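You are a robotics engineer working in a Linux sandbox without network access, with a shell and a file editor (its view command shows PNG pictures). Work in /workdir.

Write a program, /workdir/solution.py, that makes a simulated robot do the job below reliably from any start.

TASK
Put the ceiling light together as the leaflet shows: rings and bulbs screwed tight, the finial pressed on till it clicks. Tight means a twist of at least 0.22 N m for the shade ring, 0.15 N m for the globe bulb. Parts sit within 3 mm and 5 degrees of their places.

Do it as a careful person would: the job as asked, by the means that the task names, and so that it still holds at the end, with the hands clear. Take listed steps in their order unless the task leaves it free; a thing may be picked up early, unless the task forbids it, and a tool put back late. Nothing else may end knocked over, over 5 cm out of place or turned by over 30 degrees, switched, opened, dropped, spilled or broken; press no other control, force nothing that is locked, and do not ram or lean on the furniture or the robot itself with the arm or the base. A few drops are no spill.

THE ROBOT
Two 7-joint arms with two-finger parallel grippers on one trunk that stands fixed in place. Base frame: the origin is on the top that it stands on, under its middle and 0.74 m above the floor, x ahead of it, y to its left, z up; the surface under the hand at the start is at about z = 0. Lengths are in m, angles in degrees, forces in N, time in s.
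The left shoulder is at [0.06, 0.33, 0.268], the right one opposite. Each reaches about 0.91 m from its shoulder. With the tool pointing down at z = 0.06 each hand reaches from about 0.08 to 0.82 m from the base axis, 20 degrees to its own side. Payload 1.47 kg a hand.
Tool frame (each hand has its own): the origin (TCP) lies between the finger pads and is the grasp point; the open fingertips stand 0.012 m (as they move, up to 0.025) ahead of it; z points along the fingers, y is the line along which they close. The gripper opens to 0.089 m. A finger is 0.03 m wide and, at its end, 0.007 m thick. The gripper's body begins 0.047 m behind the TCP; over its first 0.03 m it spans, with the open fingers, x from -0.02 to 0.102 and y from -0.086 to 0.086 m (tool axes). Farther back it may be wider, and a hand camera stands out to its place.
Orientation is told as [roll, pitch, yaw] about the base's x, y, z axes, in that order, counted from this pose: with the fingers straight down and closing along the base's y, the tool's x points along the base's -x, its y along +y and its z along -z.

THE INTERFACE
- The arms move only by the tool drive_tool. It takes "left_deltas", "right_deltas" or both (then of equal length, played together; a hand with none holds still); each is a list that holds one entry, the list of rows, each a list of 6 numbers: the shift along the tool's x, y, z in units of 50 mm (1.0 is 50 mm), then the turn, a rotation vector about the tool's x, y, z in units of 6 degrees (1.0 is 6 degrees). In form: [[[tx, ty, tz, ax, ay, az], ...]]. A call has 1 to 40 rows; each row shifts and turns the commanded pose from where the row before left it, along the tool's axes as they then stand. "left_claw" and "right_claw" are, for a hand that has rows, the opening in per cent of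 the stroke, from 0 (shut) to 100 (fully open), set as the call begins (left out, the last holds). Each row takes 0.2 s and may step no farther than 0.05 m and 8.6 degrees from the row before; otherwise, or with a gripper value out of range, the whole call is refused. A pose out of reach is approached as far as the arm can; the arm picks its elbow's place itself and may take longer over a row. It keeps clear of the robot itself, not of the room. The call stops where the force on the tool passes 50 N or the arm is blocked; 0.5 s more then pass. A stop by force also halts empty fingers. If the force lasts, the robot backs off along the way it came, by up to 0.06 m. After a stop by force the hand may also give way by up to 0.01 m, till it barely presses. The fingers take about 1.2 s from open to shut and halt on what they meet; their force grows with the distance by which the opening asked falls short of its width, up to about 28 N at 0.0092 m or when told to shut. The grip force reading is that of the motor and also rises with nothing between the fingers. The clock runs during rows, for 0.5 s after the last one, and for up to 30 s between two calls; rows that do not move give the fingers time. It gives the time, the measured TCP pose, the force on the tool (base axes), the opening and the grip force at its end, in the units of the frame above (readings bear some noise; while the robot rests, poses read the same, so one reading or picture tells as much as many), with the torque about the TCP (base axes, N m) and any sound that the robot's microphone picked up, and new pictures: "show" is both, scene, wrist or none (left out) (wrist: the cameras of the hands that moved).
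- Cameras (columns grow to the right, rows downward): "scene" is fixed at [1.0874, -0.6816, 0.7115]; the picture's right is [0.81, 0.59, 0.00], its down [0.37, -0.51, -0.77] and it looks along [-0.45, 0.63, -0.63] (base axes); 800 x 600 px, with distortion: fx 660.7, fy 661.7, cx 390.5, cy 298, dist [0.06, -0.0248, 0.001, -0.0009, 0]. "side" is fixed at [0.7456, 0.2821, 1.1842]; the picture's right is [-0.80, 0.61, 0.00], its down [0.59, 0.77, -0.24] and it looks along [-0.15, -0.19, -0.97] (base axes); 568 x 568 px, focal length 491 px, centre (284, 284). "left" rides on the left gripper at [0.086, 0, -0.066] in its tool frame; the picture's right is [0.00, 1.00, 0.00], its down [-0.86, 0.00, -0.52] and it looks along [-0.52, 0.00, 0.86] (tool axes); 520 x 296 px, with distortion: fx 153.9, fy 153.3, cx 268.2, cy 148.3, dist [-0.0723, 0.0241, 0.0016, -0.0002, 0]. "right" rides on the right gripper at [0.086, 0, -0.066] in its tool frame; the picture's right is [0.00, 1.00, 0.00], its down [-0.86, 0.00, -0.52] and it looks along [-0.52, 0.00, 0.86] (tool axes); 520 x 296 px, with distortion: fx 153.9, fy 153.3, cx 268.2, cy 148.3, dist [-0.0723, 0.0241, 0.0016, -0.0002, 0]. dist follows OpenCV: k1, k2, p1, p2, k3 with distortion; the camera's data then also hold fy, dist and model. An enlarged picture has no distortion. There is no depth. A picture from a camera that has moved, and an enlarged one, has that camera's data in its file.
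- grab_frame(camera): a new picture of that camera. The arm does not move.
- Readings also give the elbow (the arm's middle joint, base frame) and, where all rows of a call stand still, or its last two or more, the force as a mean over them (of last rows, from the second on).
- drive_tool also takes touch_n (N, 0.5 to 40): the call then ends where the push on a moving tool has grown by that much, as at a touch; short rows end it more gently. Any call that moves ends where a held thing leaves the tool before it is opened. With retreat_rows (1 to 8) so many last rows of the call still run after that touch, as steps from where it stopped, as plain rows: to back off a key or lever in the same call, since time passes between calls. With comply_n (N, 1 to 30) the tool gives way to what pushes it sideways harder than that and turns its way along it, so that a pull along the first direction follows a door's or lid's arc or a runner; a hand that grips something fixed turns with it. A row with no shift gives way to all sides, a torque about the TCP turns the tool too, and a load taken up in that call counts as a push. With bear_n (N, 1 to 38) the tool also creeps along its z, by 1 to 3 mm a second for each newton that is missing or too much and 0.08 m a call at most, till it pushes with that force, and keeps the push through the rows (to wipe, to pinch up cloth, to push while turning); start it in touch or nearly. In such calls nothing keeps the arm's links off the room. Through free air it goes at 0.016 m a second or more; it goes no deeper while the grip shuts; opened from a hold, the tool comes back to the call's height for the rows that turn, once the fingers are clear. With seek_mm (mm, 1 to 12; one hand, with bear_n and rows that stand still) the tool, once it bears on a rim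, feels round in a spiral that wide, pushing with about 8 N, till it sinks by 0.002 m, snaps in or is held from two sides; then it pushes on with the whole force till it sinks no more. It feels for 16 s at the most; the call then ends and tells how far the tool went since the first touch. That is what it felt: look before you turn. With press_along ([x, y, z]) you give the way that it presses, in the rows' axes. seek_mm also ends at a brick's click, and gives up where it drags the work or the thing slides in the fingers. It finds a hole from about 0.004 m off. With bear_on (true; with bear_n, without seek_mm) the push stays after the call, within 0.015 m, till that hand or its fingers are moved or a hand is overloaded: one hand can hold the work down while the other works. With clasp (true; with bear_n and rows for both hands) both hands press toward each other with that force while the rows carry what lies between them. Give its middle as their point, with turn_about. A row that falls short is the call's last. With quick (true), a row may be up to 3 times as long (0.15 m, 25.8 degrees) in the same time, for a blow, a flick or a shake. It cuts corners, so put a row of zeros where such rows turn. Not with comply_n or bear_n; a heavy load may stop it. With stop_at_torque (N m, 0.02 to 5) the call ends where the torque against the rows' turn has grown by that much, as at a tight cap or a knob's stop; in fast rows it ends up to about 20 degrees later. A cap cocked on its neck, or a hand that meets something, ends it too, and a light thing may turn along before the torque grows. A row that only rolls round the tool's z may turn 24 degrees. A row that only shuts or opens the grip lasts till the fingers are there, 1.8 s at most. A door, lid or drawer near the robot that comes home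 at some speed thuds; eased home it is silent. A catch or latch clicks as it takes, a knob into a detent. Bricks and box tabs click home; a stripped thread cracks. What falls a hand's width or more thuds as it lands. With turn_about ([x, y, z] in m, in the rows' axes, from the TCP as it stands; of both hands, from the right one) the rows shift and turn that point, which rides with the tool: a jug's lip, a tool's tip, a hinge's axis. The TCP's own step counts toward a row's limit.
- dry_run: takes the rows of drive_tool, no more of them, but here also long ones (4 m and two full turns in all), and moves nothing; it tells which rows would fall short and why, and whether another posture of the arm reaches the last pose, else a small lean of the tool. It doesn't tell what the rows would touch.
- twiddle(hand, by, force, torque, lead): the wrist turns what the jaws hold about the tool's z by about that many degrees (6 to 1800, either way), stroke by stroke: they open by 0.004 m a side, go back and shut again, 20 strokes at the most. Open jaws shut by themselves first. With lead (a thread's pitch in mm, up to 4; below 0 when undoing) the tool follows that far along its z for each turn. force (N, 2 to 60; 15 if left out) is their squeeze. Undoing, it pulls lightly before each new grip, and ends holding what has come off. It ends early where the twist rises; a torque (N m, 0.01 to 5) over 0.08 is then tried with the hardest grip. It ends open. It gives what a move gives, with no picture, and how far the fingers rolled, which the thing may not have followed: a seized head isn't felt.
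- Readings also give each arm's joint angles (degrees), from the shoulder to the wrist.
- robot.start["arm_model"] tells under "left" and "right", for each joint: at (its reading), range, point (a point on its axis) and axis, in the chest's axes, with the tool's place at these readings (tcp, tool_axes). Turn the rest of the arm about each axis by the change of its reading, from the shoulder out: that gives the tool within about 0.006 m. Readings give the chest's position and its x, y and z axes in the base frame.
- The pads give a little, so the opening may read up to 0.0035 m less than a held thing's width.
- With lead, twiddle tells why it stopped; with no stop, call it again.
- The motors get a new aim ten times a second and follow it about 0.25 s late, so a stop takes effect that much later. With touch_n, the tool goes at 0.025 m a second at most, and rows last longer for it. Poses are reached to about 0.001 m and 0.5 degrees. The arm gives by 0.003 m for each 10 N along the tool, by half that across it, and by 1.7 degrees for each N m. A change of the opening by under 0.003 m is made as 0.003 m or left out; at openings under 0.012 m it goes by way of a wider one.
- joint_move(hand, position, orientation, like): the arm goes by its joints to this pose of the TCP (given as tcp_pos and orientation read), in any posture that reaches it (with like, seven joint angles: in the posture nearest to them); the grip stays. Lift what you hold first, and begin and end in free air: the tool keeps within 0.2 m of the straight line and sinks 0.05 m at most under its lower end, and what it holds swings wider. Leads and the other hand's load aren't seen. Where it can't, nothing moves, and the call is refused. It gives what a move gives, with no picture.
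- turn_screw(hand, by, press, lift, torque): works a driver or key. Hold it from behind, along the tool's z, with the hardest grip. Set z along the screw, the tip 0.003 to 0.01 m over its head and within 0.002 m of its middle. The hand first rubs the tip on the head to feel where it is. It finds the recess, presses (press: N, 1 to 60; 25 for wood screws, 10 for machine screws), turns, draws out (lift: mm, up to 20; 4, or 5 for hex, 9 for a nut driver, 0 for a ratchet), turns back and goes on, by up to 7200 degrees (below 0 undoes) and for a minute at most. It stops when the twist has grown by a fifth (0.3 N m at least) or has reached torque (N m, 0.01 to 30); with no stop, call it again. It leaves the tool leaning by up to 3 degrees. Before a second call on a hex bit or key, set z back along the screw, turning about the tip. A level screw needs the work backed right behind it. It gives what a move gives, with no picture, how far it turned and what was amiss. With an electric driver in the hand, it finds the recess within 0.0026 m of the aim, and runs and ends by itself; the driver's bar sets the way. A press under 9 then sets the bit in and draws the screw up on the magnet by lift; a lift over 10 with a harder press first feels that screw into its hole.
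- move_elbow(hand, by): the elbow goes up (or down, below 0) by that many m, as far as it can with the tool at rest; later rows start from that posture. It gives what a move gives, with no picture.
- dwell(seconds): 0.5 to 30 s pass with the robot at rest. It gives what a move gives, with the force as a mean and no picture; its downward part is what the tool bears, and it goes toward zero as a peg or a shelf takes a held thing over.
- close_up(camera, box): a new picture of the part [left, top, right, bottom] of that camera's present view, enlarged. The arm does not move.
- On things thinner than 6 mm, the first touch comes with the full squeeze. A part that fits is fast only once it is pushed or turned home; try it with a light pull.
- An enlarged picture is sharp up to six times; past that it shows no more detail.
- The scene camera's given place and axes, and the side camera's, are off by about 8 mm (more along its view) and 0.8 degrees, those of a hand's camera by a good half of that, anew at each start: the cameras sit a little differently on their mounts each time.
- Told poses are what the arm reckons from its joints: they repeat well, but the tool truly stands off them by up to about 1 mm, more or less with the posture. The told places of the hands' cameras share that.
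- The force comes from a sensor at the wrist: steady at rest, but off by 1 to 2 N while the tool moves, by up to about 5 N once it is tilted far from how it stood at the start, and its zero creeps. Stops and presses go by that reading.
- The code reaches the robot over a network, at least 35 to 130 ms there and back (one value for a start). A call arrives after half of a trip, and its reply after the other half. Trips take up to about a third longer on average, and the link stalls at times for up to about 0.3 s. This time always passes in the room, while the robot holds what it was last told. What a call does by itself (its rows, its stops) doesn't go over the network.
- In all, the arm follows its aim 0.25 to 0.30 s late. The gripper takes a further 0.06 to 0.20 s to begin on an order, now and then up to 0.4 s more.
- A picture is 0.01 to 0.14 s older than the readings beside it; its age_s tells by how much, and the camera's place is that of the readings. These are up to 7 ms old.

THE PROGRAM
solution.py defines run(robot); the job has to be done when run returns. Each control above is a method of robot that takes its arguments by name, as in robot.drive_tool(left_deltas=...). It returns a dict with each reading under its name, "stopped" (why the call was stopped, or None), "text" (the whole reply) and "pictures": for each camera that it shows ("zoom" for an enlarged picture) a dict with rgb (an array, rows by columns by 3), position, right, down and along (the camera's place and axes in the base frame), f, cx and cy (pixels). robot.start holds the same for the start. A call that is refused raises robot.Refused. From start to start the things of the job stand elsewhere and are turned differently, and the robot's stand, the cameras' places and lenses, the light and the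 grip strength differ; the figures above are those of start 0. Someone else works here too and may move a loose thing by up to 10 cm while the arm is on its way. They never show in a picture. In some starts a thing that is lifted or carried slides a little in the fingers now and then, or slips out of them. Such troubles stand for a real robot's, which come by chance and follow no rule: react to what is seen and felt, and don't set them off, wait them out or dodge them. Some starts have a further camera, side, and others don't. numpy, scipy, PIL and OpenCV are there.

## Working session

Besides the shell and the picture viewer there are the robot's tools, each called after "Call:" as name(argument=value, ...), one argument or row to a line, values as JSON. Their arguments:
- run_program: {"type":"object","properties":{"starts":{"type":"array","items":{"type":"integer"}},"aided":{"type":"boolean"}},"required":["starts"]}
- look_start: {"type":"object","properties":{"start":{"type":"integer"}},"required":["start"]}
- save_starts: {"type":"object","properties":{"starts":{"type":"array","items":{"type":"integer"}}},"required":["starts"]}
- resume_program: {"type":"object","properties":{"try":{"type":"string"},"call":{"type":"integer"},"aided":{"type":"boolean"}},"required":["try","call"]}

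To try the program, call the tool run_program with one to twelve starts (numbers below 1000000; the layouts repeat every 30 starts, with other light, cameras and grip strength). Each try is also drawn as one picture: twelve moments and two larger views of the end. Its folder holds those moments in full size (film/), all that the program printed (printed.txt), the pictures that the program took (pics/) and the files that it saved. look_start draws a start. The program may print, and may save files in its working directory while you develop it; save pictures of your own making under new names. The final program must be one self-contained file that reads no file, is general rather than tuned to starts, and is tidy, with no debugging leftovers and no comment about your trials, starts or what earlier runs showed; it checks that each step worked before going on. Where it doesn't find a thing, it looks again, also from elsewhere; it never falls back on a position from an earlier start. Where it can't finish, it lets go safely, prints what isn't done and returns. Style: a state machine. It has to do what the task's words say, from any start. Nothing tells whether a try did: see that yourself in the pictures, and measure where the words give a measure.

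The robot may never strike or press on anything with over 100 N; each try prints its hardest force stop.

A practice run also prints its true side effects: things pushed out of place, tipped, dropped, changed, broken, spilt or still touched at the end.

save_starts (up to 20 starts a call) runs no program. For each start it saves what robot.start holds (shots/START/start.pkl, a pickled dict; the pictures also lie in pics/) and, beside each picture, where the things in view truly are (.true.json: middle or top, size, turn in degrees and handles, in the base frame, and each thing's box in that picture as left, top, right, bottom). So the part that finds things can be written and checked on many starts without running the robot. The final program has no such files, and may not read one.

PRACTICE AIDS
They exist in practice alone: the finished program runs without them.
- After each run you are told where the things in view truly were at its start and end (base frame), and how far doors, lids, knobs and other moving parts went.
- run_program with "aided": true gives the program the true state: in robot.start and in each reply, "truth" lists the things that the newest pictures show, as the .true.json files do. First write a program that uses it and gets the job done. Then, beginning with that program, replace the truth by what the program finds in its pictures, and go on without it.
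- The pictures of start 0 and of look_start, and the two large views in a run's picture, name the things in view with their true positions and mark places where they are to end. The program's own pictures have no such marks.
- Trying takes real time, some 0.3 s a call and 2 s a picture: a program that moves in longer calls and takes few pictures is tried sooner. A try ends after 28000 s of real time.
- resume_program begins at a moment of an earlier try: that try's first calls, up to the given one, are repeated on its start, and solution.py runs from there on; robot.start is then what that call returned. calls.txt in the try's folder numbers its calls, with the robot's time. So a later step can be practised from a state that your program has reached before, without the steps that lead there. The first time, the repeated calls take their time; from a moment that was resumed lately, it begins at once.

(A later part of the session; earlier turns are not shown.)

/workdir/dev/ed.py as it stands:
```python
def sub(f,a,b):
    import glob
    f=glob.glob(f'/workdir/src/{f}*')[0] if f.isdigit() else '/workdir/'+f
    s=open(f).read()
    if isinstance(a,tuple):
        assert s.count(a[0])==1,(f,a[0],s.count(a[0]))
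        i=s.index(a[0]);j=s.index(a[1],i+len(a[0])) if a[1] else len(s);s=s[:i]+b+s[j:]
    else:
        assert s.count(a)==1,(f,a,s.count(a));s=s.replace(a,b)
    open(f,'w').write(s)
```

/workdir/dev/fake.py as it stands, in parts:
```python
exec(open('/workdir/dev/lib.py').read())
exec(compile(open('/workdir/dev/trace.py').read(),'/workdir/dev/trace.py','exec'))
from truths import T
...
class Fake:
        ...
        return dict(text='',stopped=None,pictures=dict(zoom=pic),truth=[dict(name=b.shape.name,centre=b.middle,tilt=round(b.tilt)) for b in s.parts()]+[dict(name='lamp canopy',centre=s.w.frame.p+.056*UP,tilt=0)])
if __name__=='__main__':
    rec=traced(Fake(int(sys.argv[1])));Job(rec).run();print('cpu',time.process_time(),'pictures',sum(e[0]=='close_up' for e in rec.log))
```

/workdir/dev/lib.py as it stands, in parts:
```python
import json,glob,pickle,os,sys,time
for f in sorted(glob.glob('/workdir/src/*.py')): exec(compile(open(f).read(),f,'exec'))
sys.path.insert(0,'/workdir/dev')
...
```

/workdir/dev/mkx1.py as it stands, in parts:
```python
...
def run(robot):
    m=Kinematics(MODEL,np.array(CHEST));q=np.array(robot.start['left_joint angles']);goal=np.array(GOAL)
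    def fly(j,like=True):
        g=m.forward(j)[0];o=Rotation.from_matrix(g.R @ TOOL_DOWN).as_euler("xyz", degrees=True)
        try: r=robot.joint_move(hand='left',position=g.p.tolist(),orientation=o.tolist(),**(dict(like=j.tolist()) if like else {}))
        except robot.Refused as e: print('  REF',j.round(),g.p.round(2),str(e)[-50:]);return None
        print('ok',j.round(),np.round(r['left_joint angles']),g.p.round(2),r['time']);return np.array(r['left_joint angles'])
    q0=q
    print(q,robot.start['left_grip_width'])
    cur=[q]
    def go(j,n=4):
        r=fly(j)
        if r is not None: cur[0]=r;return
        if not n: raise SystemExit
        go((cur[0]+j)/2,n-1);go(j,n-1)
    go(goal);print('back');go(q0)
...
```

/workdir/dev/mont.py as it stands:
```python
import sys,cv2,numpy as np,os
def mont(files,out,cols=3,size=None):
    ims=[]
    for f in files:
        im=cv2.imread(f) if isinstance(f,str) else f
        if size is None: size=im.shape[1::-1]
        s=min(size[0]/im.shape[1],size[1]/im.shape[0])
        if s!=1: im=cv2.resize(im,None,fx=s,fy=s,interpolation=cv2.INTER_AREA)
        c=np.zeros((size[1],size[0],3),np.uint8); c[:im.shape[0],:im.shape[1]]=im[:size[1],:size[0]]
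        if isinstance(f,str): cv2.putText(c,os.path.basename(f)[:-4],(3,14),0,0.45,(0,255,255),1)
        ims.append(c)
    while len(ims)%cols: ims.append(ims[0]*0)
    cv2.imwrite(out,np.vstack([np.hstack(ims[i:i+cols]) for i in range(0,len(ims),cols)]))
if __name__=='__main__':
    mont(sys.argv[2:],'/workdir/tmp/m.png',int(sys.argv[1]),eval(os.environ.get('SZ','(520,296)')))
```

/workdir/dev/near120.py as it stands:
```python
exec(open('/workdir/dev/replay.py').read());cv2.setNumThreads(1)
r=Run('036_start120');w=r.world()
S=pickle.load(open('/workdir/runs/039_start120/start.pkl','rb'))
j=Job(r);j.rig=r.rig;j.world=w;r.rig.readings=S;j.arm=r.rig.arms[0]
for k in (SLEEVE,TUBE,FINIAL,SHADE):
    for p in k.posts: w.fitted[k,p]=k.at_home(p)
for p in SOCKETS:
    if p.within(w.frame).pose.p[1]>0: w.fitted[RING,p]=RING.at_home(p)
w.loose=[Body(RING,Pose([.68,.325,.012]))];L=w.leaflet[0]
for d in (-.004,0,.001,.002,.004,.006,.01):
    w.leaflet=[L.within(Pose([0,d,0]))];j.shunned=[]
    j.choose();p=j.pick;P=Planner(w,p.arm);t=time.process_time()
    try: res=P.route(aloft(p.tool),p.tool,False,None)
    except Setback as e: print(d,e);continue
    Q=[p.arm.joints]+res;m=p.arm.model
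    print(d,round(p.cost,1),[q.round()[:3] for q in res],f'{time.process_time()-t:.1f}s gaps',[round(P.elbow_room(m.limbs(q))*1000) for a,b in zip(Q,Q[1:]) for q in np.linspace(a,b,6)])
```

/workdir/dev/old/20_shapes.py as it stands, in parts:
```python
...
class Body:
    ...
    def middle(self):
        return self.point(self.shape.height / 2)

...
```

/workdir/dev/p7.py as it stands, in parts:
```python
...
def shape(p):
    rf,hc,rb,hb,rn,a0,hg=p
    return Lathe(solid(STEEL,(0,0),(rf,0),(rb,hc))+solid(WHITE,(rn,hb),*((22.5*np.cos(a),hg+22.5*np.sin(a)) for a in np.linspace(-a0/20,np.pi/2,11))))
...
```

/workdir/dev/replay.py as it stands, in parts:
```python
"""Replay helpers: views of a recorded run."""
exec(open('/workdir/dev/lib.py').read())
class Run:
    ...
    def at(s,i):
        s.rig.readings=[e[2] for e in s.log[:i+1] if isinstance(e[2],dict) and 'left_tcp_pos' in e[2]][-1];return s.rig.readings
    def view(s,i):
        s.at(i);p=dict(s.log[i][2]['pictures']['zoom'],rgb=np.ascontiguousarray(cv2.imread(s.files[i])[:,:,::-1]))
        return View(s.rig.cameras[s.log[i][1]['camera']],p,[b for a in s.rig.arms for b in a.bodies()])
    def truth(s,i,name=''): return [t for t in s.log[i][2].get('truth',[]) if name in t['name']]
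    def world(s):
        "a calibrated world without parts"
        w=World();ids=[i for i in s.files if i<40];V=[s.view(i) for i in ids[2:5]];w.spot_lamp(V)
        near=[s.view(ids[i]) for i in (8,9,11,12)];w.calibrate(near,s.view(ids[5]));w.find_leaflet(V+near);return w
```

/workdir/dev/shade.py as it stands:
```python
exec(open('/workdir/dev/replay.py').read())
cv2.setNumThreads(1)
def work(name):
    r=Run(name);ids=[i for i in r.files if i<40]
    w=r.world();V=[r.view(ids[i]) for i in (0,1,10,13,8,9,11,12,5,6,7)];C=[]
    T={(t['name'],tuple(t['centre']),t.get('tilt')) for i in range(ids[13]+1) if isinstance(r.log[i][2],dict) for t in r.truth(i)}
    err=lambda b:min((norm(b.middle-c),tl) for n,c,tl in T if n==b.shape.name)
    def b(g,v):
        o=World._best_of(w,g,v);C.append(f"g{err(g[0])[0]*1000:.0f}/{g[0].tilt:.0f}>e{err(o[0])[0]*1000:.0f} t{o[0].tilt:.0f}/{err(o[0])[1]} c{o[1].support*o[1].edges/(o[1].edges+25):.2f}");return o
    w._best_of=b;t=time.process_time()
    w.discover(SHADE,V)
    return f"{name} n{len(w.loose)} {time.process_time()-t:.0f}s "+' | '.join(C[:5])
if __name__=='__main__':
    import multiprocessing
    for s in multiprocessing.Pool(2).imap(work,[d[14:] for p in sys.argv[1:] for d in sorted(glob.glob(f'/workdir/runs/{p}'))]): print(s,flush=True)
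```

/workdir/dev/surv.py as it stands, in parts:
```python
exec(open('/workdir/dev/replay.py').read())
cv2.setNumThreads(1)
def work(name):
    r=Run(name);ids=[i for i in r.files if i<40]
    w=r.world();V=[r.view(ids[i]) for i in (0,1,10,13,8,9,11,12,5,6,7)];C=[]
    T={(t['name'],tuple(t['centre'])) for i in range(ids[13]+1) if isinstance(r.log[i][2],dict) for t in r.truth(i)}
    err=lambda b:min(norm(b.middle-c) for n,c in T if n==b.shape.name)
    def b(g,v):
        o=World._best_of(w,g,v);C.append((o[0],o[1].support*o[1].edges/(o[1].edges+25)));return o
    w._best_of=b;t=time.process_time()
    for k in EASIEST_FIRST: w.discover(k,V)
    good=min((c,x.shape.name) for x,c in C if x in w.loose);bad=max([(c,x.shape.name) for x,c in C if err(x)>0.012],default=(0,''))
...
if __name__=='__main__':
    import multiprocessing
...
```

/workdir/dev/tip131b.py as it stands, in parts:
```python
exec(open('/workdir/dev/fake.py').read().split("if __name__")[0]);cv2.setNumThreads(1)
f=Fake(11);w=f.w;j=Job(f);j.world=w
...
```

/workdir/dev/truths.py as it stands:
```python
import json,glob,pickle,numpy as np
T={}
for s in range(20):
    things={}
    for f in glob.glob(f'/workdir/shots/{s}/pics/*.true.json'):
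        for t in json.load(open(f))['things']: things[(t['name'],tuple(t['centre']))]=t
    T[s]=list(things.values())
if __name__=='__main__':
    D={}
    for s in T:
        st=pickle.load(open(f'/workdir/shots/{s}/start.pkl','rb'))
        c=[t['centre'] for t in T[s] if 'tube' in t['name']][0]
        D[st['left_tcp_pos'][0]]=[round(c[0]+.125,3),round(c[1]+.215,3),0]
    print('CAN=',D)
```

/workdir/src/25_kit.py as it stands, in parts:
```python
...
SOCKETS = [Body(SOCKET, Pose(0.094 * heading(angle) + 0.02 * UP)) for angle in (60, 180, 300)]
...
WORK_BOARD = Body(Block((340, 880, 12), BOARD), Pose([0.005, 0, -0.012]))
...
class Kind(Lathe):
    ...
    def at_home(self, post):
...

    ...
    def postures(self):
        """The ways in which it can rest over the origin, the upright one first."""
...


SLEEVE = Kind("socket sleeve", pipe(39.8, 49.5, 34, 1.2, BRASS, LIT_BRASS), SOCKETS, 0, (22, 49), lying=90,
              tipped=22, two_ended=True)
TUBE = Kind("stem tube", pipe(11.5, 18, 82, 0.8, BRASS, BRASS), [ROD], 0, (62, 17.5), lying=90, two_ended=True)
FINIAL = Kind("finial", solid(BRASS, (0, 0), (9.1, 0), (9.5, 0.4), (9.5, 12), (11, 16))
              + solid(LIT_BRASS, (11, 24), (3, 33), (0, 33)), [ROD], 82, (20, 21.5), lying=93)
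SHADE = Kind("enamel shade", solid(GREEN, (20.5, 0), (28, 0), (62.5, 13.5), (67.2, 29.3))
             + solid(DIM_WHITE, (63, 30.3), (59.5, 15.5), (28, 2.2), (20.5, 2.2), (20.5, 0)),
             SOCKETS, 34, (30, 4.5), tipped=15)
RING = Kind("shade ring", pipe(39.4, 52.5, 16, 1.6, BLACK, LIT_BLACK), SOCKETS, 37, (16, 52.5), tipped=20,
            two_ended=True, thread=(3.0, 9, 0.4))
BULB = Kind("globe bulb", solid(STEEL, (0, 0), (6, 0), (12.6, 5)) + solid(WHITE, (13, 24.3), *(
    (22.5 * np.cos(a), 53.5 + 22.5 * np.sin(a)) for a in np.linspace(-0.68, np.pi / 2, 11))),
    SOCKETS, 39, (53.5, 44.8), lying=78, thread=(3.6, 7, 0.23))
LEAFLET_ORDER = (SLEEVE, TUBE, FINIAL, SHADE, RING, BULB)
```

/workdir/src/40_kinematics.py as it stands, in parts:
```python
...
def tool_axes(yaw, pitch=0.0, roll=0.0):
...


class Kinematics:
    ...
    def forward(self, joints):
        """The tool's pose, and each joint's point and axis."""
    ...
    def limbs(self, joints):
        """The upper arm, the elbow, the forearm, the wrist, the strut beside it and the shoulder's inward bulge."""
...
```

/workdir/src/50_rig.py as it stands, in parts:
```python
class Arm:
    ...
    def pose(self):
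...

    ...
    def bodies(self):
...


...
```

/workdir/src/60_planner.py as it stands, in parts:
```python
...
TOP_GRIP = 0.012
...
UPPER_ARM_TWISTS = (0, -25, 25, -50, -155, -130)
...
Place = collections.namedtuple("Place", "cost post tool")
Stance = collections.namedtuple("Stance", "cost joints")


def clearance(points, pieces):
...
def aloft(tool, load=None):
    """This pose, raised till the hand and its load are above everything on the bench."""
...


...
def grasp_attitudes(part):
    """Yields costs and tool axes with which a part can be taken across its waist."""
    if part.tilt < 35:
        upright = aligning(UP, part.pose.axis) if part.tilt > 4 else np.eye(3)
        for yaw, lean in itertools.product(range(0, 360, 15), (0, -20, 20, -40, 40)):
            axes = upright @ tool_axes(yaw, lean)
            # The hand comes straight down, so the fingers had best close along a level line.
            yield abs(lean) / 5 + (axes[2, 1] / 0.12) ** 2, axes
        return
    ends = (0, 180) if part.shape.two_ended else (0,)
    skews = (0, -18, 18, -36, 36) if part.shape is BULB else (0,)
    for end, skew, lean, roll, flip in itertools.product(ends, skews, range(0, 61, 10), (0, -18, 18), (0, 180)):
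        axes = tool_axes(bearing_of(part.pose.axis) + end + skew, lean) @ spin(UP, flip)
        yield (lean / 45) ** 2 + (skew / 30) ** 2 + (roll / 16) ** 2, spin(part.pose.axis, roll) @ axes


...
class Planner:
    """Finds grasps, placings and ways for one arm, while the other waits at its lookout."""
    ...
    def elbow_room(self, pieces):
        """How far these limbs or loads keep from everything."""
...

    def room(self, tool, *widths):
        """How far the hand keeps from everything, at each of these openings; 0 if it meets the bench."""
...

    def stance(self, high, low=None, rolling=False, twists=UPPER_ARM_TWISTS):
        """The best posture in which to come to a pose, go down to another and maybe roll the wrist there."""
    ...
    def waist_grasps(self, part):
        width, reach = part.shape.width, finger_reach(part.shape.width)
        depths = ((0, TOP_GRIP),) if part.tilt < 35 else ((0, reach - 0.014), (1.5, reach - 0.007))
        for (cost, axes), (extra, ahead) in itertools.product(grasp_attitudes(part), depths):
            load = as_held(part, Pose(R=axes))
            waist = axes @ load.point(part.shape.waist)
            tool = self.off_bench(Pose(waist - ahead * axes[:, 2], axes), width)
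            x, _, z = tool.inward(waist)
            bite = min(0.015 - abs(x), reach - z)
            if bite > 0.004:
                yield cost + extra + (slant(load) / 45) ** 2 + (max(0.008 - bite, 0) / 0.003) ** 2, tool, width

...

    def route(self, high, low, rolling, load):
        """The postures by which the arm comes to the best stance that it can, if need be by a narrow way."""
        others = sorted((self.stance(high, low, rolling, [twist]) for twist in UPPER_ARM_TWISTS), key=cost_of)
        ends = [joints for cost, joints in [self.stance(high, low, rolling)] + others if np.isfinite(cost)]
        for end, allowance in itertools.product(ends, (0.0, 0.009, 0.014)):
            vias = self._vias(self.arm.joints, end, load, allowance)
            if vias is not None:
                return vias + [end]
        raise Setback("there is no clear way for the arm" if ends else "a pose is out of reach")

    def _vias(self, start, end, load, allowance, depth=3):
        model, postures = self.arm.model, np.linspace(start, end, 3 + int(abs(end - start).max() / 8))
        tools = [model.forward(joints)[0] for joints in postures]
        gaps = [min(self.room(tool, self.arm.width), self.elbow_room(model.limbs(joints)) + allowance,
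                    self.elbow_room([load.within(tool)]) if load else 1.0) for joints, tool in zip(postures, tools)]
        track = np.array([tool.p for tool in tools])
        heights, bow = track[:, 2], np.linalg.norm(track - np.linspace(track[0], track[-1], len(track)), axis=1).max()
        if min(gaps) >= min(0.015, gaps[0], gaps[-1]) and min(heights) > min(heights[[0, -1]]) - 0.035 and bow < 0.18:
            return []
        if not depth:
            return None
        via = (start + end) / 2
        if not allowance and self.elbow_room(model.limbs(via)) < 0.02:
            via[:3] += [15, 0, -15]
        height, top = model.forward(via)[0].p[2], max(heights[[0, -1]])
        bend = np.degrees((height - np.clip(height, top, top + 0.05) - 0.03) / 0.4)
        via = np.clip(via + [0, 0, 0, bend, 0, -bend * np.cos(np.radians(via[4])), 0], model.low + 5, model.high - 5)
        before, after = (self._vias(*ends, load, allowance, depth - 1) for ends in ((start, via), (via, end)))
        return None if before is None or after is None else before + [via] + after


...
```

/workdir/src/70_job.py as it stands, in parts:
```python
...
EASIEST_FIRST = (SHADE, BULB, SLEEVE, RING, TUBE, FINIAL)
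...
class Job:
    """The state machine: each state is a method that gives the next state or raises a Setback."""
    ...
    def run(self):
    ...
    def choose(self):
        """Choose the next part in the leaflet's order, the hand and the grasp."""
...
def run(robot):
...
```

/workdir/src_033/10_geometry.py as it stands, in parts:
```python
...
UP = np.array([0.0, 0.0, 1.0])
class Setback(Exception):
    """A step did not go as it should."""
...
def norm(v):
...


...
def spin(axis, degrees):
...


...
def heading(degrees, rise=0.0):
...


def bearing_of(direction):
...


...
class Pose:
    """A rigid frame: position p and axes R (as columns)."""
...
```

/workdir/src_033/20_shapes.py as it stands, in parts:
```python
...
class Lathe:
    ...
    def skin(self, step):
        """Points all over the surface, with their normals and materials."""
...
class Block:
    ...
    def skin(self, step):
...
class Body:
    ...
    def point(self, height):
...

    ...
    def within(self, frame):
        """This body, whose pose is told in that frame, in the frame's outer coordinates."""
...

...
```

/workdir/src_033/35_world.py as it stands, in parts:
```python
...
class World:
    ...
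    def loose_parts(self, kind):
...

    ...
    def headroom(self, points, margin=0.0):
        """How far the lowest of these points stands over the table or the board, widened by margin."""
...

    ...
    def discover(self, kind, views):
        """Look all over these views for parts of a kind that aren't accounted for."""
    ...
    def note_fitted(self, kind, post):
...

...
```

```bash
cd /workdir; cat > /tmp/e.py <<'E'
exec(open('dev/ed.py').read())
sub('60', ('    def route(self, high, low, rolling, load):', '        model, postures = self.arm.model, np.linspace'), '''    def route(self, high, low, rolling, load):
        """The postures by which the arm comes to a good stance, clear of everything, if need be narrowly."""
        stances = [self.stance(high, low, rolling, [twist]) for twist in UPPER_ARM_TWISTS]
        ways = [Way(cost + extra, joints, allowance) for cost, joints in stances if np.isfinite(cost)
                for allowance, extra in ((0.0, 0), (0.009, 2), (0.014, 6))]
        for way in sorted(ways, key=cost_of):
            vias = self._vias(self.arm.joints, way.end, load, way.allowance)
            if vias is not None:
                return vias + [way.end]
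        raise Setback("there is no clear way for the arm" if ways else "a pose is out of reach")

    def _vias(self, start, end, load, allowance, need=0.015, depth=3):
''')
sub('60', 'Stance = collections.namedtuple("Stance", "cost joints")\n', 'Stance = collections.namedtuple("Stance", "cost joints")\nWay = collections.namedtuple("Way", "cost end allowance")\n')
sub('60', '''        if min(gaps) >= min(0.015, gaps[0], gaps[-1]) and min(heights) > min(heights[[0, -1]]) - 0.035 and bow < 0.18:
            return []
        if not depth:
''', '''        need = min(0.015, gaps[0], gaps[-1]) if need is None else need
        if min(gaps) >= need and min(heights) > min(heights[[0, -1]]) - 0.035 and bow < 0.18:
            return []
        if not depth or min(gaps[0], gaps[-1]) < need:
''')
sub('60', 'allowance, need=0.015, depth=3', 'allowance, need=None, depth=3')
sub('60', 'load, allowance, depth - 1)', 'load, allowance, need, depth - 1)')
E
python /tmp/e.py
cat > dev/routes2.py <<'E'
"""random goals in a row: no-route rate and true least gaps; usage routes2.py SRC run.."""
import sys
exec(open('/workdir/dev/lib.py').read().replace("/workdir/src/",f"/workdir/{sys.argv[1]}/"))
exec(open('/workdir/dev/replay.py').read().replace("exec(open('/workdir/dev/lib.py').read())",""));cv2.setNumThreads(1)
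for n in sys.argv[2:]:
    r=Run(n);w=r.world();r.at(32);R=r.rig.readings=dict(r.rig.readings);rng=np.random.default_rng(0)
    for k in (SLEEVE,TUBE,FINIAL,SHADE,RING):
        for p in k.posts: w.fitted[k,p]=k.at_home(p)
    for arm in r.rig.arms:
        P=Planner(w,arm);G=[];m=arm.model
        while len(G)<40:
            lamp=len(G)%2;p=rng.choice(SOCKETS).within(w.frame).point(.09) if lamp else np.array([rng.uniform(.35,.73),w.frame.p[1]+arm.sign*rng.uniform(.15,.45),.04])
            lean=rng.choice([0,0,0,0,30,50,80 if lamp else 20]);lo=Pose(p,tool_axes(rng.uniform(0,360),lean)@spin(UP,180*(lean>0 and tool_axes(0,lean)[2,0]<0)))
            g=(aloft(lo),lo,lamp and not lean)
            if P.stance(*g).cost<10: G.append(g)
        R[arm.side+'_joint angles']=P.stance(arm.lookout).joints;none=flips=legs=0;gaps=[];t=0
        for g in G:
            t0=time.process_time()
            try:
                if sys.argv[1]=='src': Q=P.route(*g,None)
                else: q=P.stance(*g).joints;Q=P.route(arm.joints,q,None)+[q]
            except Setback: none+=1;continue
            t+=time.process_time()-t0
            Q=[arm.joints]+Q;legs+=len(Q)-1;flips+=abs(Q[-1][2])>100
            gaps.append(min(min(P.elbow_room(m.limbs(q)),P.room(m.forward(q)[0],arm.width)) for a,b in zip(Q,Q[1:]) for q in np.linspace(a,b,3+int(abs(b-a)[:4].max()/2))))
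            R[arm.side+'_joint angles']=Q[-1]
        print(sys.argv[1],n,arm.side,'none',none,'flips',flips,'legs',legs,f'{t/40:.1f}s','gaps',np.round(np.sort(gaps)[:8]*1000).astype(int),flush=True)
E
export OMP_NUM_THREADS=1; R="036_start120 036_start131 029_start66 029_start61 029_start62 029_start63 029_start67 032_start21"; python dev/routes2.py src $R > tmp/r_new.txt 2>&1 & python dev/routes2.py src_033 $R > tmp/r_old.txt 2>&1; wait; cat tmp/r_old.txt tmp/r_new.txt
```

```text
src_033 036_start120 left none 1 flips 0 legs 40 0.1s gaps [ 4  4 15 16 16 19 19 21]
src_033 036_start120 right none 0 flips 0 legs 44 0.1s gaps [23 25 25 25 25 25 25 25]
src_033 036_start131 left none 0 flips 0 legs 42 0.1s gaps [20 25 25 25 25 25 25 25]
src_033 036_start131 right none 0 flips 0 legs 44 0.1s gaps [25 25 25 25 25 25 25 25]
src_033 029_start66 left none 0 flips 6 legs 48 0.2s gaps [ 9  9 10 10 10 10 17 17]
src_033 029_start66 right none 0 flips 0 legs 41 0.1s gaps [25 25 25 25 25 25 25 25]
src_033 029_start61 left none 0 flips 0 legs 40 0.1s gaps [16 25 25 25 25 25 25 25]
src_033 029_start61 right none 0 flips 1 legs 42 0.1s gaps [23 23 23 23 24 25 25 25]
src_033 029_start62 left none 0 flips 0 legs 42 0.1s gaps [19 25 25 25 25 25 25 25]
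src_033 029_start62 right none 0 flips 3 legs 47 0.1s gaps [14 15 15 23 23 23 23 24]
src_033 029_start63 left none 0 flips 0 legs 42 0.1s gaps [18 25 25 25 25 25 25 25]
src_033 029_start63 right none 0 flips 1 legs 42 0.1s gaps [15 16 16 17 17 17 17 17]
src_033 029_start67 left none 0 flips 0 legs 43 0.1s gaps [19 21 21 23 25 25 25 25]
src_033 029_start67 right none 0 flips 0 legs 44 0.1s gaps [ 9 18 19 19 21 21 21 21]
src_033 032_start21 left none 0 flips 4 legs 46 0.2s gaps [ 7  7 15 15 17 17 17 17]
src_033 032_start21 right none 0 flips 0 legs 44 0.1s gaps [17 25 25 25 25 25 25 25]
src 036_start120 left none 0 flips 1 legs 43 0.2s gaps [ 4  4 15 16 16 19 19 21]
src 036_start120 right none 0 flips 0 legs 44 0.2s gaps [23 25 25 25 25 25 25 25]
src 036_start131 left none 0 flips 0 legs 42 0.2s gaps [20 25 25 25 25 25 25 25]
src 036_start131 right none 0 flips 0 legs 44 0.2s gaps [25 25 25 25 25 25 25 25]
src 029_start66 left none 0 flips 6 legs 48 0.2s gaps [ 9  9 10 10 10 10 17 17]
src 029_start66 right none 0 flips 0 legs 41 0.2s gaps [25 25 25 25 25 25 25 25]
src 029_start61 left none 0 flips 0 legs 40 0.2s gaps [16 25 25 25 25 25 25 25]
src 029_start61 right none 0 flips 1 legs 42 0.2s gaps [23 23 23 23 24 25 25 25]
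src 029_start62 left none 0 flips 0 legs 42 0.2s gaps [19 25 25 25 25 25 25 25]
src 029_start62 right none 0 flips 3 legs 46 0.2s gaps [14 15 15 23 23 23 23 24]
src 029_start63 left none 0 flips 0 legs 42 0.2s gaps [18 25 25 25 25 25 25 25]
src 029_start63 right none 0 flips 1 legs 42 0.2s gaps [15 16 16 17 17 17 17 17]
src 029_start67 left none 0 flips 0 legs 43 0.2s gaps [19 21 21 23 25 25 25 25]
src 029_start67 right none 0 flips 0 legs 43 0.2s gaps [18 19 20 20 21 21 21 21]
src 032_start21 left none 0 flips 4 legs 46 0.2s gaps [ 7  7 15 15 17 17 17 17]
src 032_start21 right none 0 flips 0 legs 44 0.2s gaps [17 25 25 25 25 25 25 25]
```

```bash
cd /workdir; export OMP_NUM_THREADS=1; python dev/near120.py; python dev/shade.py $(cat tmp/tipped.txt) | cut -c1-170
```

```text
-0.004 8.9 [array([ 19.,  33., -25.])] 0.2s gaps [7, 14, 21, 25, 22, 20]
0 10.9 [array([ 19.,  33., -25.])] 0.2s gaps [6, 13, 20, 21, 19, 18]
0.001 11.4 [array([ 19.,  33., -25.])] 0.2s gaps [6, 13, 20, 20, 18, 17]
0.002 12.0 [array([ 19.,  33., -25.])] 0.2s gaps [6, 13, 20, 19, 17, 16]
0.004 13.3 [array([ 19.,  33., -25.])] 0.3s gaps [6, 13, 20, 17, 15, 15]
0.006 14.2 [array([ 22.,  25., -12.]), array([ 43.,  25., -50.])] 0.2s gaps [6, 14, 19, 18, 21, 25, 25, 30, 34, 39, 42, 46]
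0.01 14.3 [array([ 22.,  25., -12.]), array([ 43.,  25., -50.])] 0.2s gaps [6, 14, 15, 15, 19, 24, 24, 28, 33, 37, 40, 43]
032_start25 n3 6s g9/15>e2 t0/0 c0.70 | g12/15>e2 t0/0 c0.68 | g8/15>e3 t15/16 c0.66
032_start20 n3 6s g3/0>e1 t0/0 c0.65 | g7/15>e1 t0/0 c0.63 | g12/15>e3 t15/16 c0.73
032_start26 n3 6s g3/0>e2 t0/0 c0.65 | g5/0>e1 t0/0 c0.70 | g5/15>e4 t14/14 c0.70
032_start28 n3 6s g9/15>e2 t0/0 c0.78 | g2/0>e2 t0/0 c0.70 | g11/15>e3 t12/13 c0.71
028_start12 n3 6s g4/0>e1 t0/0 c0.69 | g8/15>e4 t15/15 c0.69 | g2/0>e1 t0/0 c0.68
028_start34 n3 5s g3/0>e1 t0/0 c0.74 | g5/15>e1 t15/15 c0.72 | g2/0>e1 t0/0 c0.70
028_start43 n3 6s g2/0>e2 t0/0 c0.78 | g9/15>e3 t14/15 c0.74 | g5/0>e1 t0/0 c0.63
028_start48 n3 6s g3/0>e1 t0/0 c0.71 | g7/15>e1 t0/0 c0.73 | g7/15>e3 t15/15 c0.73
028_start68 n3 5s g10/15>e1 t15/16 c0.68 | g10/15>e1 t0/0 c0.70 | g5/0>e2 t0/0 c0.68
029_start41 n3 5s g3/15>e4 t10/11 c0.74 | g3/0>e1 t0/0 c0.70 | g7/15>e3 t0/0 c0.76
029_start43 n3 6s g1/0>e2 t0/0 c0.78 | g9/15>e3 t14/15 c0.73 | g6/0>e1 t0/0 c0.63
029_start49 n3 6s g3/0>e1 t0/0 c0.73 | g10/15>e1 t0/0 c0.75 | g3/15>e2 t13/14 c0.77
029_start61 n3 6s g9/15>e1 t0/0 c0.66 | g8/15>e2 t0/0 c0.63 | g5/15>e3 t15/15 c0.70
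029_start69 n3 6s g9/15>e1 t0/0 c0.70 | g6/15>e2 t12/13 c0.70 | g11/15>e1 t0/0 c0.72
024_start31 n3 6s g8/15>e1 t0/0 c0.69 | g11/15>e1 t0/0 c0.74 | g6/15>e2 t15/15 c0.78
024_start38 n3 6s g10/15>e2 t15/16 c0.69 | g7/15>e1 t0/0 c0.77 | g2/0>e1 t0/0 c0.66
024_start39 n3 6s g9/15>e1 t0/0 c0.78 | g11/15>e2 t0/0 c0.69 | g3/15>e3 t12/13 c0.72
024_start42 n3 6s g10/15>e3 t0/0 c0.73 | g8/15>e5 t14/15 c0.71 | g3/0>e1 t0/0 c0.67
021_start11 n3 6s g3/15>e1 t10/11 c0.71 | g10/15>e1 t0/0 c0.68 | g11/15>e1 t0/0 c0.71
021_start12 n3 6s g2/0>e1 t0/0 c0.70 | g8/15>e3 t15/15 c0.69 | g2/0>e2 t0/0 c0.68
021_start13 n3 5s g6/15>e2 t0/0 c0.79 | g7/15>e2 t0/0 c0.68 | g7/15>e2 t14/15 c0.69
021_start18 n3 6s g7/0>e2 t0/0 c0.63 | g2/0>e1 t0/0 c0.56 | g9/15>e1 t15/15 c0.71
021_start19 n3 6s g10/15>e1 t0/0 c0.72 | g9/15>e1 t0/0 c0.71 | g3/15>e2 t13/14 c0.75
```

```bash
cd /workdir; export OMP_NUM_THREADS=1; cp tmp/surv.txt tmp/surv_033.txt; python dev/surv.py 032 028 029 036 > tmp/surv.txt 2>&1; cat tmp/surv.txt
```

```text
Still running in the background as job /tmp/bash_jobs.1000/39736109c439 (pid 14396).
```

```bash
cd /workdir; paste tmp/surv.txt <(cut -d' ' -f2- tmp/surv_033.txt)
```

```text
032_start20 n14 32s err 3 min 0.52 finial ghost 0.00 	n14 30s err 3 min 0.52 finial ghost 0.00 
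032_start21 n14 34s err 2 min 0.47 finial ghost 0.07 finial	n14 30s err 2 min 0.47 finial ghost 0.07 finial
032_start23 n14 35s err 1 min 0.51 finial ghost 0.07 finial	n14 28s err 1 min 0.51 finial ghost 0.07 finial
032_start24 n14 35s err 2 min 0.46 finial ghost 0.08 finial	n14 29s err 2 min 0.46 finial ghost 0.08 finial
032_start25 n14 33s err 3 min 0.54 finial ghost 0.00 	n14 29s err 3 min 0.54 finial ghost 0.00 
032_start26 n14 35s err 4 min 0.59 finial ghost 0.00 	n14 31s err 4 min 0.59 finial ghost 0.00 
032_start27 n14 35s err 2 min 0.55 finial ghost 0.00 	n14 28s err 2 min 0.55 finial ghost 0.00 
032_start28 n14 34s err 4 min 0.49 finial ghost 0.10 finial	n14 28s err 4 min 0.49 finial ghost 0.10 finial
032_start29 n14 32s err 2 min 0.47 finial ghost 0.08 finial	n14 29s err 2 min 0.47 finial ghost 0.08 finial
028_start12 n14 32s err 4 min 0.51 finial ghost 0.23 finial	n14 29s err 3 min 0.51 finial ghost 0.23 finial
028_start30 n14 32s err 2 min 0.49 finial ghost 0.10 finial	n14 32s err 2 min 0.49 finial ghost 0.10 finial
028_start34 n14 31s err 1 min 0.45 finial ghost 0.11 finial	n14 29s err 2 min 0.45 finial ghost 0.11 finial
028_start36 n14 35s err 2 min 0.56 finial ghost 0.49 e bulb	n14 31s err 2 min 0.56 finial ghost 0.49 e bulb
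028_start43 n14 33s err 3 min 0.50 finial ghost 0.19 finial	n14 28s err 3 min 0.50 finial ghost 0.19 finial
028_start44 n14 34s err 2 min 0.58 finial ghost 0.26 e bulb	n14 29s err 2 min 0.58 finial ghost 0.26 e bulb
028_start45 n14 32s err 2 min 0.58 finial ghost 0.00 	n14 27s err 2 min 0.58 finial ghost 0.00 
028_start46 n14 34s err 2 min 0.43 finial ghost 0.08 finial	n14 27s err 3 min 0.43 finial ghost 0.08 finial
028_start48 n14 34s err 3 min 0.58 finial ghost 0.00 	n14 27s err 3 min 0.58 finial ghost 0.00 
028_start6 n14 35s err 2 min 0.53 finial ghost 0.00 	n14 29s err 2 min 0.53 finial ghost 0.00 
028_start65 n14 35s err 2 min 0.67 finial ghost 0.19 m tube	n14 31s err 2 min 0.67 finial ghost 0.19 m tube
028_start68 n14 38s err 3 min 0.55 finial ghost 0.54 e bulb	n14 33s err 3 min 0.55 finial ghost 0.54 e bulb
029_start41 n14 39s err 4 min 0.54 finial ghost 0.28 m tube	n14 34s err 4 min 0.54 finial ghost 0.28 m tube
029_start43 n14 32s err 3 min 0.52 finial ghost 0.07 finial	n14 29s err 3 min 0.52 finial ghost 0.07 finial
029_start44 n14 32s err 2 min 0.56 finial ghost 0.00 	n14 28s err 2 min 0.56 finial ghost 0.00 
029_start47 n14 35s err 2 min 0.59 finial ghost 0.00 	n14 28s err 2 min 0.59 finial ghost 0.00 
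029_start49 n14 35s err 4 min 0.56 finial ghost 0.00 	n14 27s err 4 min 0.56 finial ghost 0.00 
029_start61 n14 36s err 3 min 0.54 finial ghost 0.00 	n14 29s err 3 min 0.54 finial ghost 0.00 
029_start62 n14 37s err 2 min 0.56 finial ghost 0.00 	n14 30s err 2 min 0.56 finial ghost 0.00 
029_start63 n14 38s err 3 min 0.44 finial ghost 0.39 finial	n14 32s err 3 min 0.44 finial ghost 0.39 finial
029_start66 n14 36s err 2 min 0.54 finial ghost 0.43 e bulb	n14 31s err 2 min 0.54 finial ghost 0.43 e bulb
029_start67 n14 34s err 3 min 0.46 finial ghost 0.17 finial	n14 30s err 3 min 0.46 finial ghost 0.17 finial
029_start69 n14 33s err 2 min 0.45 finial ghost 0.23 finial	n14 28s err 2 min 0.45 finial ghost 0.23 finial
029_start70 n14 34s err 2 min 0.61  shade ghost 0.00 	n14 30s err 2 min 0.61  shade ghost 0.00 
036_start120 n14 34s err 9 min 0.50 finial ghost 0.13 e bulb	
036_start131 n14 41s err 8 min 0.55 finial ghost 0.30 e bulb	
```

```bash
cd /workdir; export OMP_NUM_THREADS=1; cat > /tmp/q.py <<'E'
exec(open('/workdir/dev/replay.py').read());cv2.setNumThreads(1)
for name in ('036_start120','036_start131'):
    r=Run(name);ids=[i for i in r.files if i<40]
    w=r.world();V=[r.view(ids[i]) for i in (0,1,10,13,8,9,11,12,5,6,7)]
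    T={(t['name'],tuple(t['centre']),t.get('tilt')) for i in range(ids[13]+1) if isinstance(r.log[i][2],dict) for t in r.truth(i)}
    for k in EASIEST_FIRST: w.discover(k,V)
    for b in w.loose:
        e,c,tl=min((norm(b.middle-c),c,tl) for n,c,tl in T if n==b.shape.name)
        if e>.003: print(name,b.shape.name,(b.middle-c)*1000,round(b.tilt),tl,np.array(c)*1000)
E
python /tmp/q.py & (cat dev/trace.py | grep -n "route\|within_reach"; timeout 570 python dev/fake.py 1 > tmp/fake1.txt 2>&1; grep -c . tmp/fake1.txt; grep "Fitted\|!!\|Error\|SETBACK\|light\|Not fitted" tmp/fake1.txt | head -30; tail -3 tmp/fake1.txt); wait
```

```text
036_start120 finial [ 1.88  8.51 -1.97] 93 93 [670. 461.  23.]
036_start131 enamel shade [-1.21 -3.42 -2.54] 10 11 [ 360. -320.   23.]
036_start131 finial [ 7.6   2.36 -1.94] 103 93 [722. 127.  23.]
316
Fitted: socket sleeve, seated.
Fitted: socket sleeve, seated.
Fitted: socket sleeve, seated.
Fitted: stem tube, seated.
   !!BUMP drive [550.2 -20.  170.7]
   !!BUMP drive [550.2 -20.  167.1]
   !!BUMP drive [549.7 -19.6 164.6]
   !!BUMP drive [549.5 -19.5 162.1]
   !!BUMP drive [549.7 -19.6 164.4]
   !!BUMP drive [550.2 -20.  171.1]
Fitted: finial, clicked home.
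Fitted: enamel shade, seated.
Fitted: enamel shade, seated.
Fitted: enamel shade, seated.
Fitted: shade ring, tightened to 0.42 N m.
Fitted: shade ring, tightened to 0.42 N m.
Fitted: shade ring, tightened to 0.42 N m.
Fitted: globe bulb, tightened to 0.24 N m.
Fitted: globe bulb, tightened to 0.24 N m.
Fitted: globe bulb, tightened to 0.24 N m.
The light is put together.
 [716s #541] finish
The light is put together.
cpu 263.899843516 pictures 196
```

```bash
cd /workdir; export OMP_NUM_THREADS=1; cat > dev/mc.py <<'E'
exec(open('/workdir/dev/fake.py').read().split("if __name__")[0].replace("exec(compile(open('/workdir/dev/trace.py').read(),'/workdir/dev/trace.py','exec'))",""));cv2.setNumThreads(1)
rng=np.random.default_rng(int(sys.argv[1]));t0=time.time();C=collections.Counter()
while time.time()-t0<480:
    s=int(rng.integers(20));f=Fake(s);w=f.w;j=Job(f);j.world=w;R=j.rig.readings=dict(j.rig.readings)
    for a in j.rig.arms: R[a.side+'_joint angles']=Planner(w,a).stance(a.lookout).joints
    for kind in LEAFLET_ORDER:
        old=w.loose_parts(kind)
        if old:
            w.loose=[b for b in w.loose if b not in old];o=old[rng.integers(len(old))]
            for i in rng.permutation(len(kind.posts))[1:]: w.note_fitted(kind,kind.posts[i])
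            tree=cKDTree(np.concatenate([b.skin(.005) for b in w.bodies() if b.shape is not WORK_BOARD.shape])[:,:2])
            for _ in range(300):
                po=kind.postures[rng.integers(len(kind.postures)) if rng.random()<.6 else 0]
                if kind is BULB and po.tilt<5: continue
                b=po.within(Pose(o.middle*[1,1,0]+rng.uniform(0,.1)*heading(rng.uniform(0,360))));b=b.within(Pose(-w.headroom(b.skin(.003))*UP))
                if 5<b.tilt<35 and not (b.skin(.003)[:,2].min()<.002 and w.headroom(b.pose.p[None]-.022*heading(bearing_of(b.pose.axis)))<b.pose.p[2]-.005): continue
                if tree.query(b.skin(.004)[:,:2])[0].min()>.004: break
            else: b=o
            w.loose.append(b);j.shunned=[];j.pick=None;j.choose();p=j.pick
            res='none' if not p else 'ok' if p.post else 'aside';C[res]+=1
            if res!='ok' or p.cost>25: print(s,kind.name,np.round(b.middle*1000),f't{b.tilt:.0f}>{bearing_of(b.pose.axis):.0f}',res,p and round(p.cost),'lamp',np.round(w.frame.p[:2]*1000),'leaflet',np.round(w.leaflet[0].middle[:2]*1000),flush=True)
            w.loose=[x for x in w.loose if x is not b]
        for q in kind.posts: w.note_fitted(kind,q)
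print(C)
E
python dev/mc.py 1 > tmp/mc1.txt 2>&1 & python dev/mc.py 2 > tmp/mc2.txt 2>&1; wait; cat tmp/mc1.txt tmp/mc2.txt
```

```text
3 finial [778. 422.  11.] t93>30 none None lamp [550.  30.] leaflet [219. -58.]
11 finial [673. 120.  23.] t93>-30 aside 28 lamp [550.  30.] leaflet [249.  22.]
8 finial [741. 177.  20.] t93>-30 aside 32 lamp [550.  30.] leaflet [249.  20.]
3 finial [735. 424.  20.] t93>180 ok 37 lamp [550.  30.] leaflet [219. -58.]
6 finial [775. 465.  11.] t93>90 none None lamp [550.  30.] leaflet [221.  48.]
9 finial [745. 283.  11.] t93>-150 none None lamp [550. -20.] leaflet [214.  16.]
17 finial [662. 497.  11.] t93>30 aside 26 lamp [550.  30.] leaflet [259. 111.]
Counter({'ok': 102, 'none': 3, 'aside': 3})
8 finial [702. 237.  23.] t93>-90 aside 26 lamp [550.  30.] leaflet [249.  20.]
5 finial [746. 108.  11.] t93>120 none None lamp [550.  30.] leaflet [242. -45.]
Counter({'ok': 106, 'aside': 1, 'none': 1})
```

```bash
cd /workdir; cat > dev/moves.py <<'E'
import glob,pickle,numpy as np
for f in sorted(glob.glob('/workdir/runs/0[2-3]*/log.pkl')):
    try: L=pickle.load(open(f,'rb'))
    except Exception: continue
    if len(L)<150 or not isinstance(L[0],tuple): continue
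    seen={};first={}
    for i,e in enumerate(L):
        if not isinstance(e[2],dict): continue
        for t in e[2].get('truth',[]):
            if 'lamp' in t['name'] or 'leaf' in t['name']: continue
            c=np.array(t['centre']);S=seen.setdefault(t['name'],[])
            if c[2]<(.056 if 'tube' in t['name'] else .042) and all(np.linalg.norm((c-o)[:2])>.015 for o in S):
                if i>36: print(f.split('/')[-2],i,t['name'],np.round(c*1000),'t',t.get('tilt'),'nearest earlier',S and np.round(min(S,key=lambda o:np.linalg.norm(c-o))*1000))
                S.append(c)
E
python dev/moves.py
```

```text
020_start14 109 socket sleeve [ 475. -238.   29.] t 0 nearest earlier [ 506. -185.   29.]
020_start14 112 socket sleeve [ 465. -255.   29.] t 0 nearest earlier [ 475. -238.   29.]
020_start4 186 finial [630. 426.  23.] t 84 nearest earlier [688. 375.  23.]
020_start8 221 enamel shade [ 653. -238.   38.] t 16 nearest earlier [ 656. -370.   28.]
020_start8 236 enamel shade [ 666. -415.   27.] t 6 nearest earlier [ 656. -370.   28.]
020_start9 37 socket sleeve [ 658. -296.   29.] t 0 nearest earlier [ 592. -268.   29.]
020_start9 38 socket sleeve [ 676. -303.   29.] t 0 nearest earlier [ 658. -296.   29.]
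021_start10 66 socket sleeve [ 701. -177.   29.] t 0 nearest earlier [ 701. -198.   29.]
021_start10 196 enamel shade [474. 379.  28.] t 0 nearest earlier [447. 393.  28.]
021_start10 266 enamel shade [ 622. -356.   28.] t 1 nearest earlier [ 643. -401.   28.]
021_start19 225 drop cloth [172. 640.  25.] t None nearest earlier []
021_start6 61 socket sleeve [ 638. -286.   29.] t 0 nearest earlier [ 599. -243.   29.]
024_start17 540 globe bulb [457. 390.  31.] t 79 nearest earlier [434. 259.  31.]
024_start30 37 socket sleeve [ 671. -165.   29.] t 0 nearest earlier [ 677. -224.   29.]
024_start30 257 enamel shade [ 617. -316.   33.] t 8 nearest earlier [ 670. -354.   28.]
024_start32 37 socket sleeve [ 467. -136.   29.] t 0 nearest earlier [ 506. -185.   29.]
024_start38 253 enamel shade [ 605. -422.   25.] t 14 nearest earlier [ 656. -370.   28.]
028_start34 208 enamel shade [470. 384.  28.] t 0 nearest earlier [456. 450.  28.]
028_start36 61 socket sleeve [ 636. -192.   29.] t 0 nearest earlier [ 599. -243.   29.]
028_start36 62 socket sleeve [ 622. -177.   29.] t 0 nearest earlier [ 636. -192.   29.]
028_start43 134 finial [633. 522.  23.] t 83 nearest earlier [679. 555.  23.]
028_start43 135 finial [615. 509.  23.] t 82 nearest earlier [633. 522.  23.]
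028_start45 62 socket sleeve [ 449. -295.   29.] t 0 nearest earlier [ 456. -235.   29.]
028_start65 37 socket sleeve [ 614. -250.   29.] t 0 nearest earlier [ 667. -221.   29.]
028_start65 39 socket sleeve [ 622. -272.   29.] t 0 nearest earlier [ 614. -250.   29.]
029_start41 138 finial [643. 137.  23.] t 84 nearest earlier [722. 127.  23.]
029_start41 162 finial [533. 391.  23.] t 85 nearest earlier [643. 137.  23.]
029_start47 557 globe bulb [456. 391.  31.] t 79 nearest earlier [434. 259.  31.]
029_start49 359 drop cloth [172. 640.  25.] t None nearest earlier []
029_start62 183 enamel shade [446. 445.  28.] t 0 nearest earlier [432. 415.  28.]
029_start66 240 enamel shade [475. 342.  28.] t 0 nearest earlier [418. 376.  28.]
036_start120 189 enamel shade [ 468. -319.   28.] t 0 nearest earlier [ 412. -362.   28.]
```

```bash
cd /workdir; export OMP_NUM_THREADS=1; cat > /tmp/e.py <<'E'
exec(open('dev/ed.py').read())
sub('60', '''    for end, skew, lean, roll, flip in itertools.product(ends, skews, range(0, 61, 10), (0, -18, 18), (0, 180)):
''', '''    leans = (*range(0, 61, 10), -20)
    for end, skew, lean, roll, flip in itertools.product(ends, skews, leans, (0, -18, 18), (0, 180)):
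''')
sub('60', '''        depths = ((0, TOP_GRIP),) if part.tilt < 35 else ((0, reach - 0.014), (1.5, reach - 0.007))
        for (cost, axes), (extra, ahead) in itertools.product(grasp_attitudes(part), depths):
''', '''        # Each hold is a cost and the waist's place in the fingers: to their side and ahead of the TCP.
        holds = [(0, 0, TOP_GRIP)] if part.tilt < 35 else [(0, 0, reach - 0.014), (1.5, 0, reach - 0.007)]
        if part.tilt > 35 and part.middle[2] < WORK_BOARD.shape.height + 0.006:
            holds += [(6, aside, reach - 0.007) for aside in (-0.008, 0.008)]
        for (cost, axes), (extra, aside, ahead) in itertools.product(grasp_attitudes(part), holds):
''')
sub('60', 'Pose(waist - ahead * axes[:, 2], axes)', 'Pose(waist - axes @ [aside, 0, ahead], axes)')
E
python /tmp/e.py
sed -e 's/        if old:/        w.loose=[b for b in w.loose if b not in old]\n        if old and kind in (FINIAL,TUBE):/' -e 's/<480/<300/' -e 's/rng.uniform(0,.1)/rng.uniform(0.04,.12)/' dev/mc.py > dev/mc2.py
python dev/mc2.py 1 > tmp/mc1.txt 2>&1 & python dev/mc2.py 2 > tmp/mc2.txt 2>&1; wait; cat tmp/mc1.txt tmp/mc2.txt | grep -v " ok \| aside "
```

```text
9 finial [798. 306.  11.] t93>60 none None lamp [550. -20.] leaflet [214.  16.]
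11 finial [729.  64.  21.] t93>60 none None lamp [550.  30.] leaflet [249.  22.]
11 finial [734.  45.  20.] t93>-60 none None lamp [550.  30.] leaflet [249.  22.]
12 finial [690. 388.  11.] t93>-120 none None lamp [500. -20.] leaflet [188.  14.]
15 stem tube [ 316. -254.    9.] t90>90 none None lamp [500. -20.] leaflet [217.   0.]
3 finial [739. 417.  11.] t93>120 none None lamp [550.  30.] leaflet [219. -58.]
15 stem tube [ 321. -230.    9.] t90>90 none None lamp [500. -20.] leaflet [217.   0.]
15 finial [693. 346.  11.] t93>150 none None lamp [500. -20.] leaflet [217.   0.]
Counter({'ok': 81, 'none': 8, 'aside': 5})
7 finial [769. 443.  11.] t93>-90 none None lamp [550.  30.] leaflet [217.   0.]
Counter({'ok': 87, 'aside': 2, 'none': 1})
```

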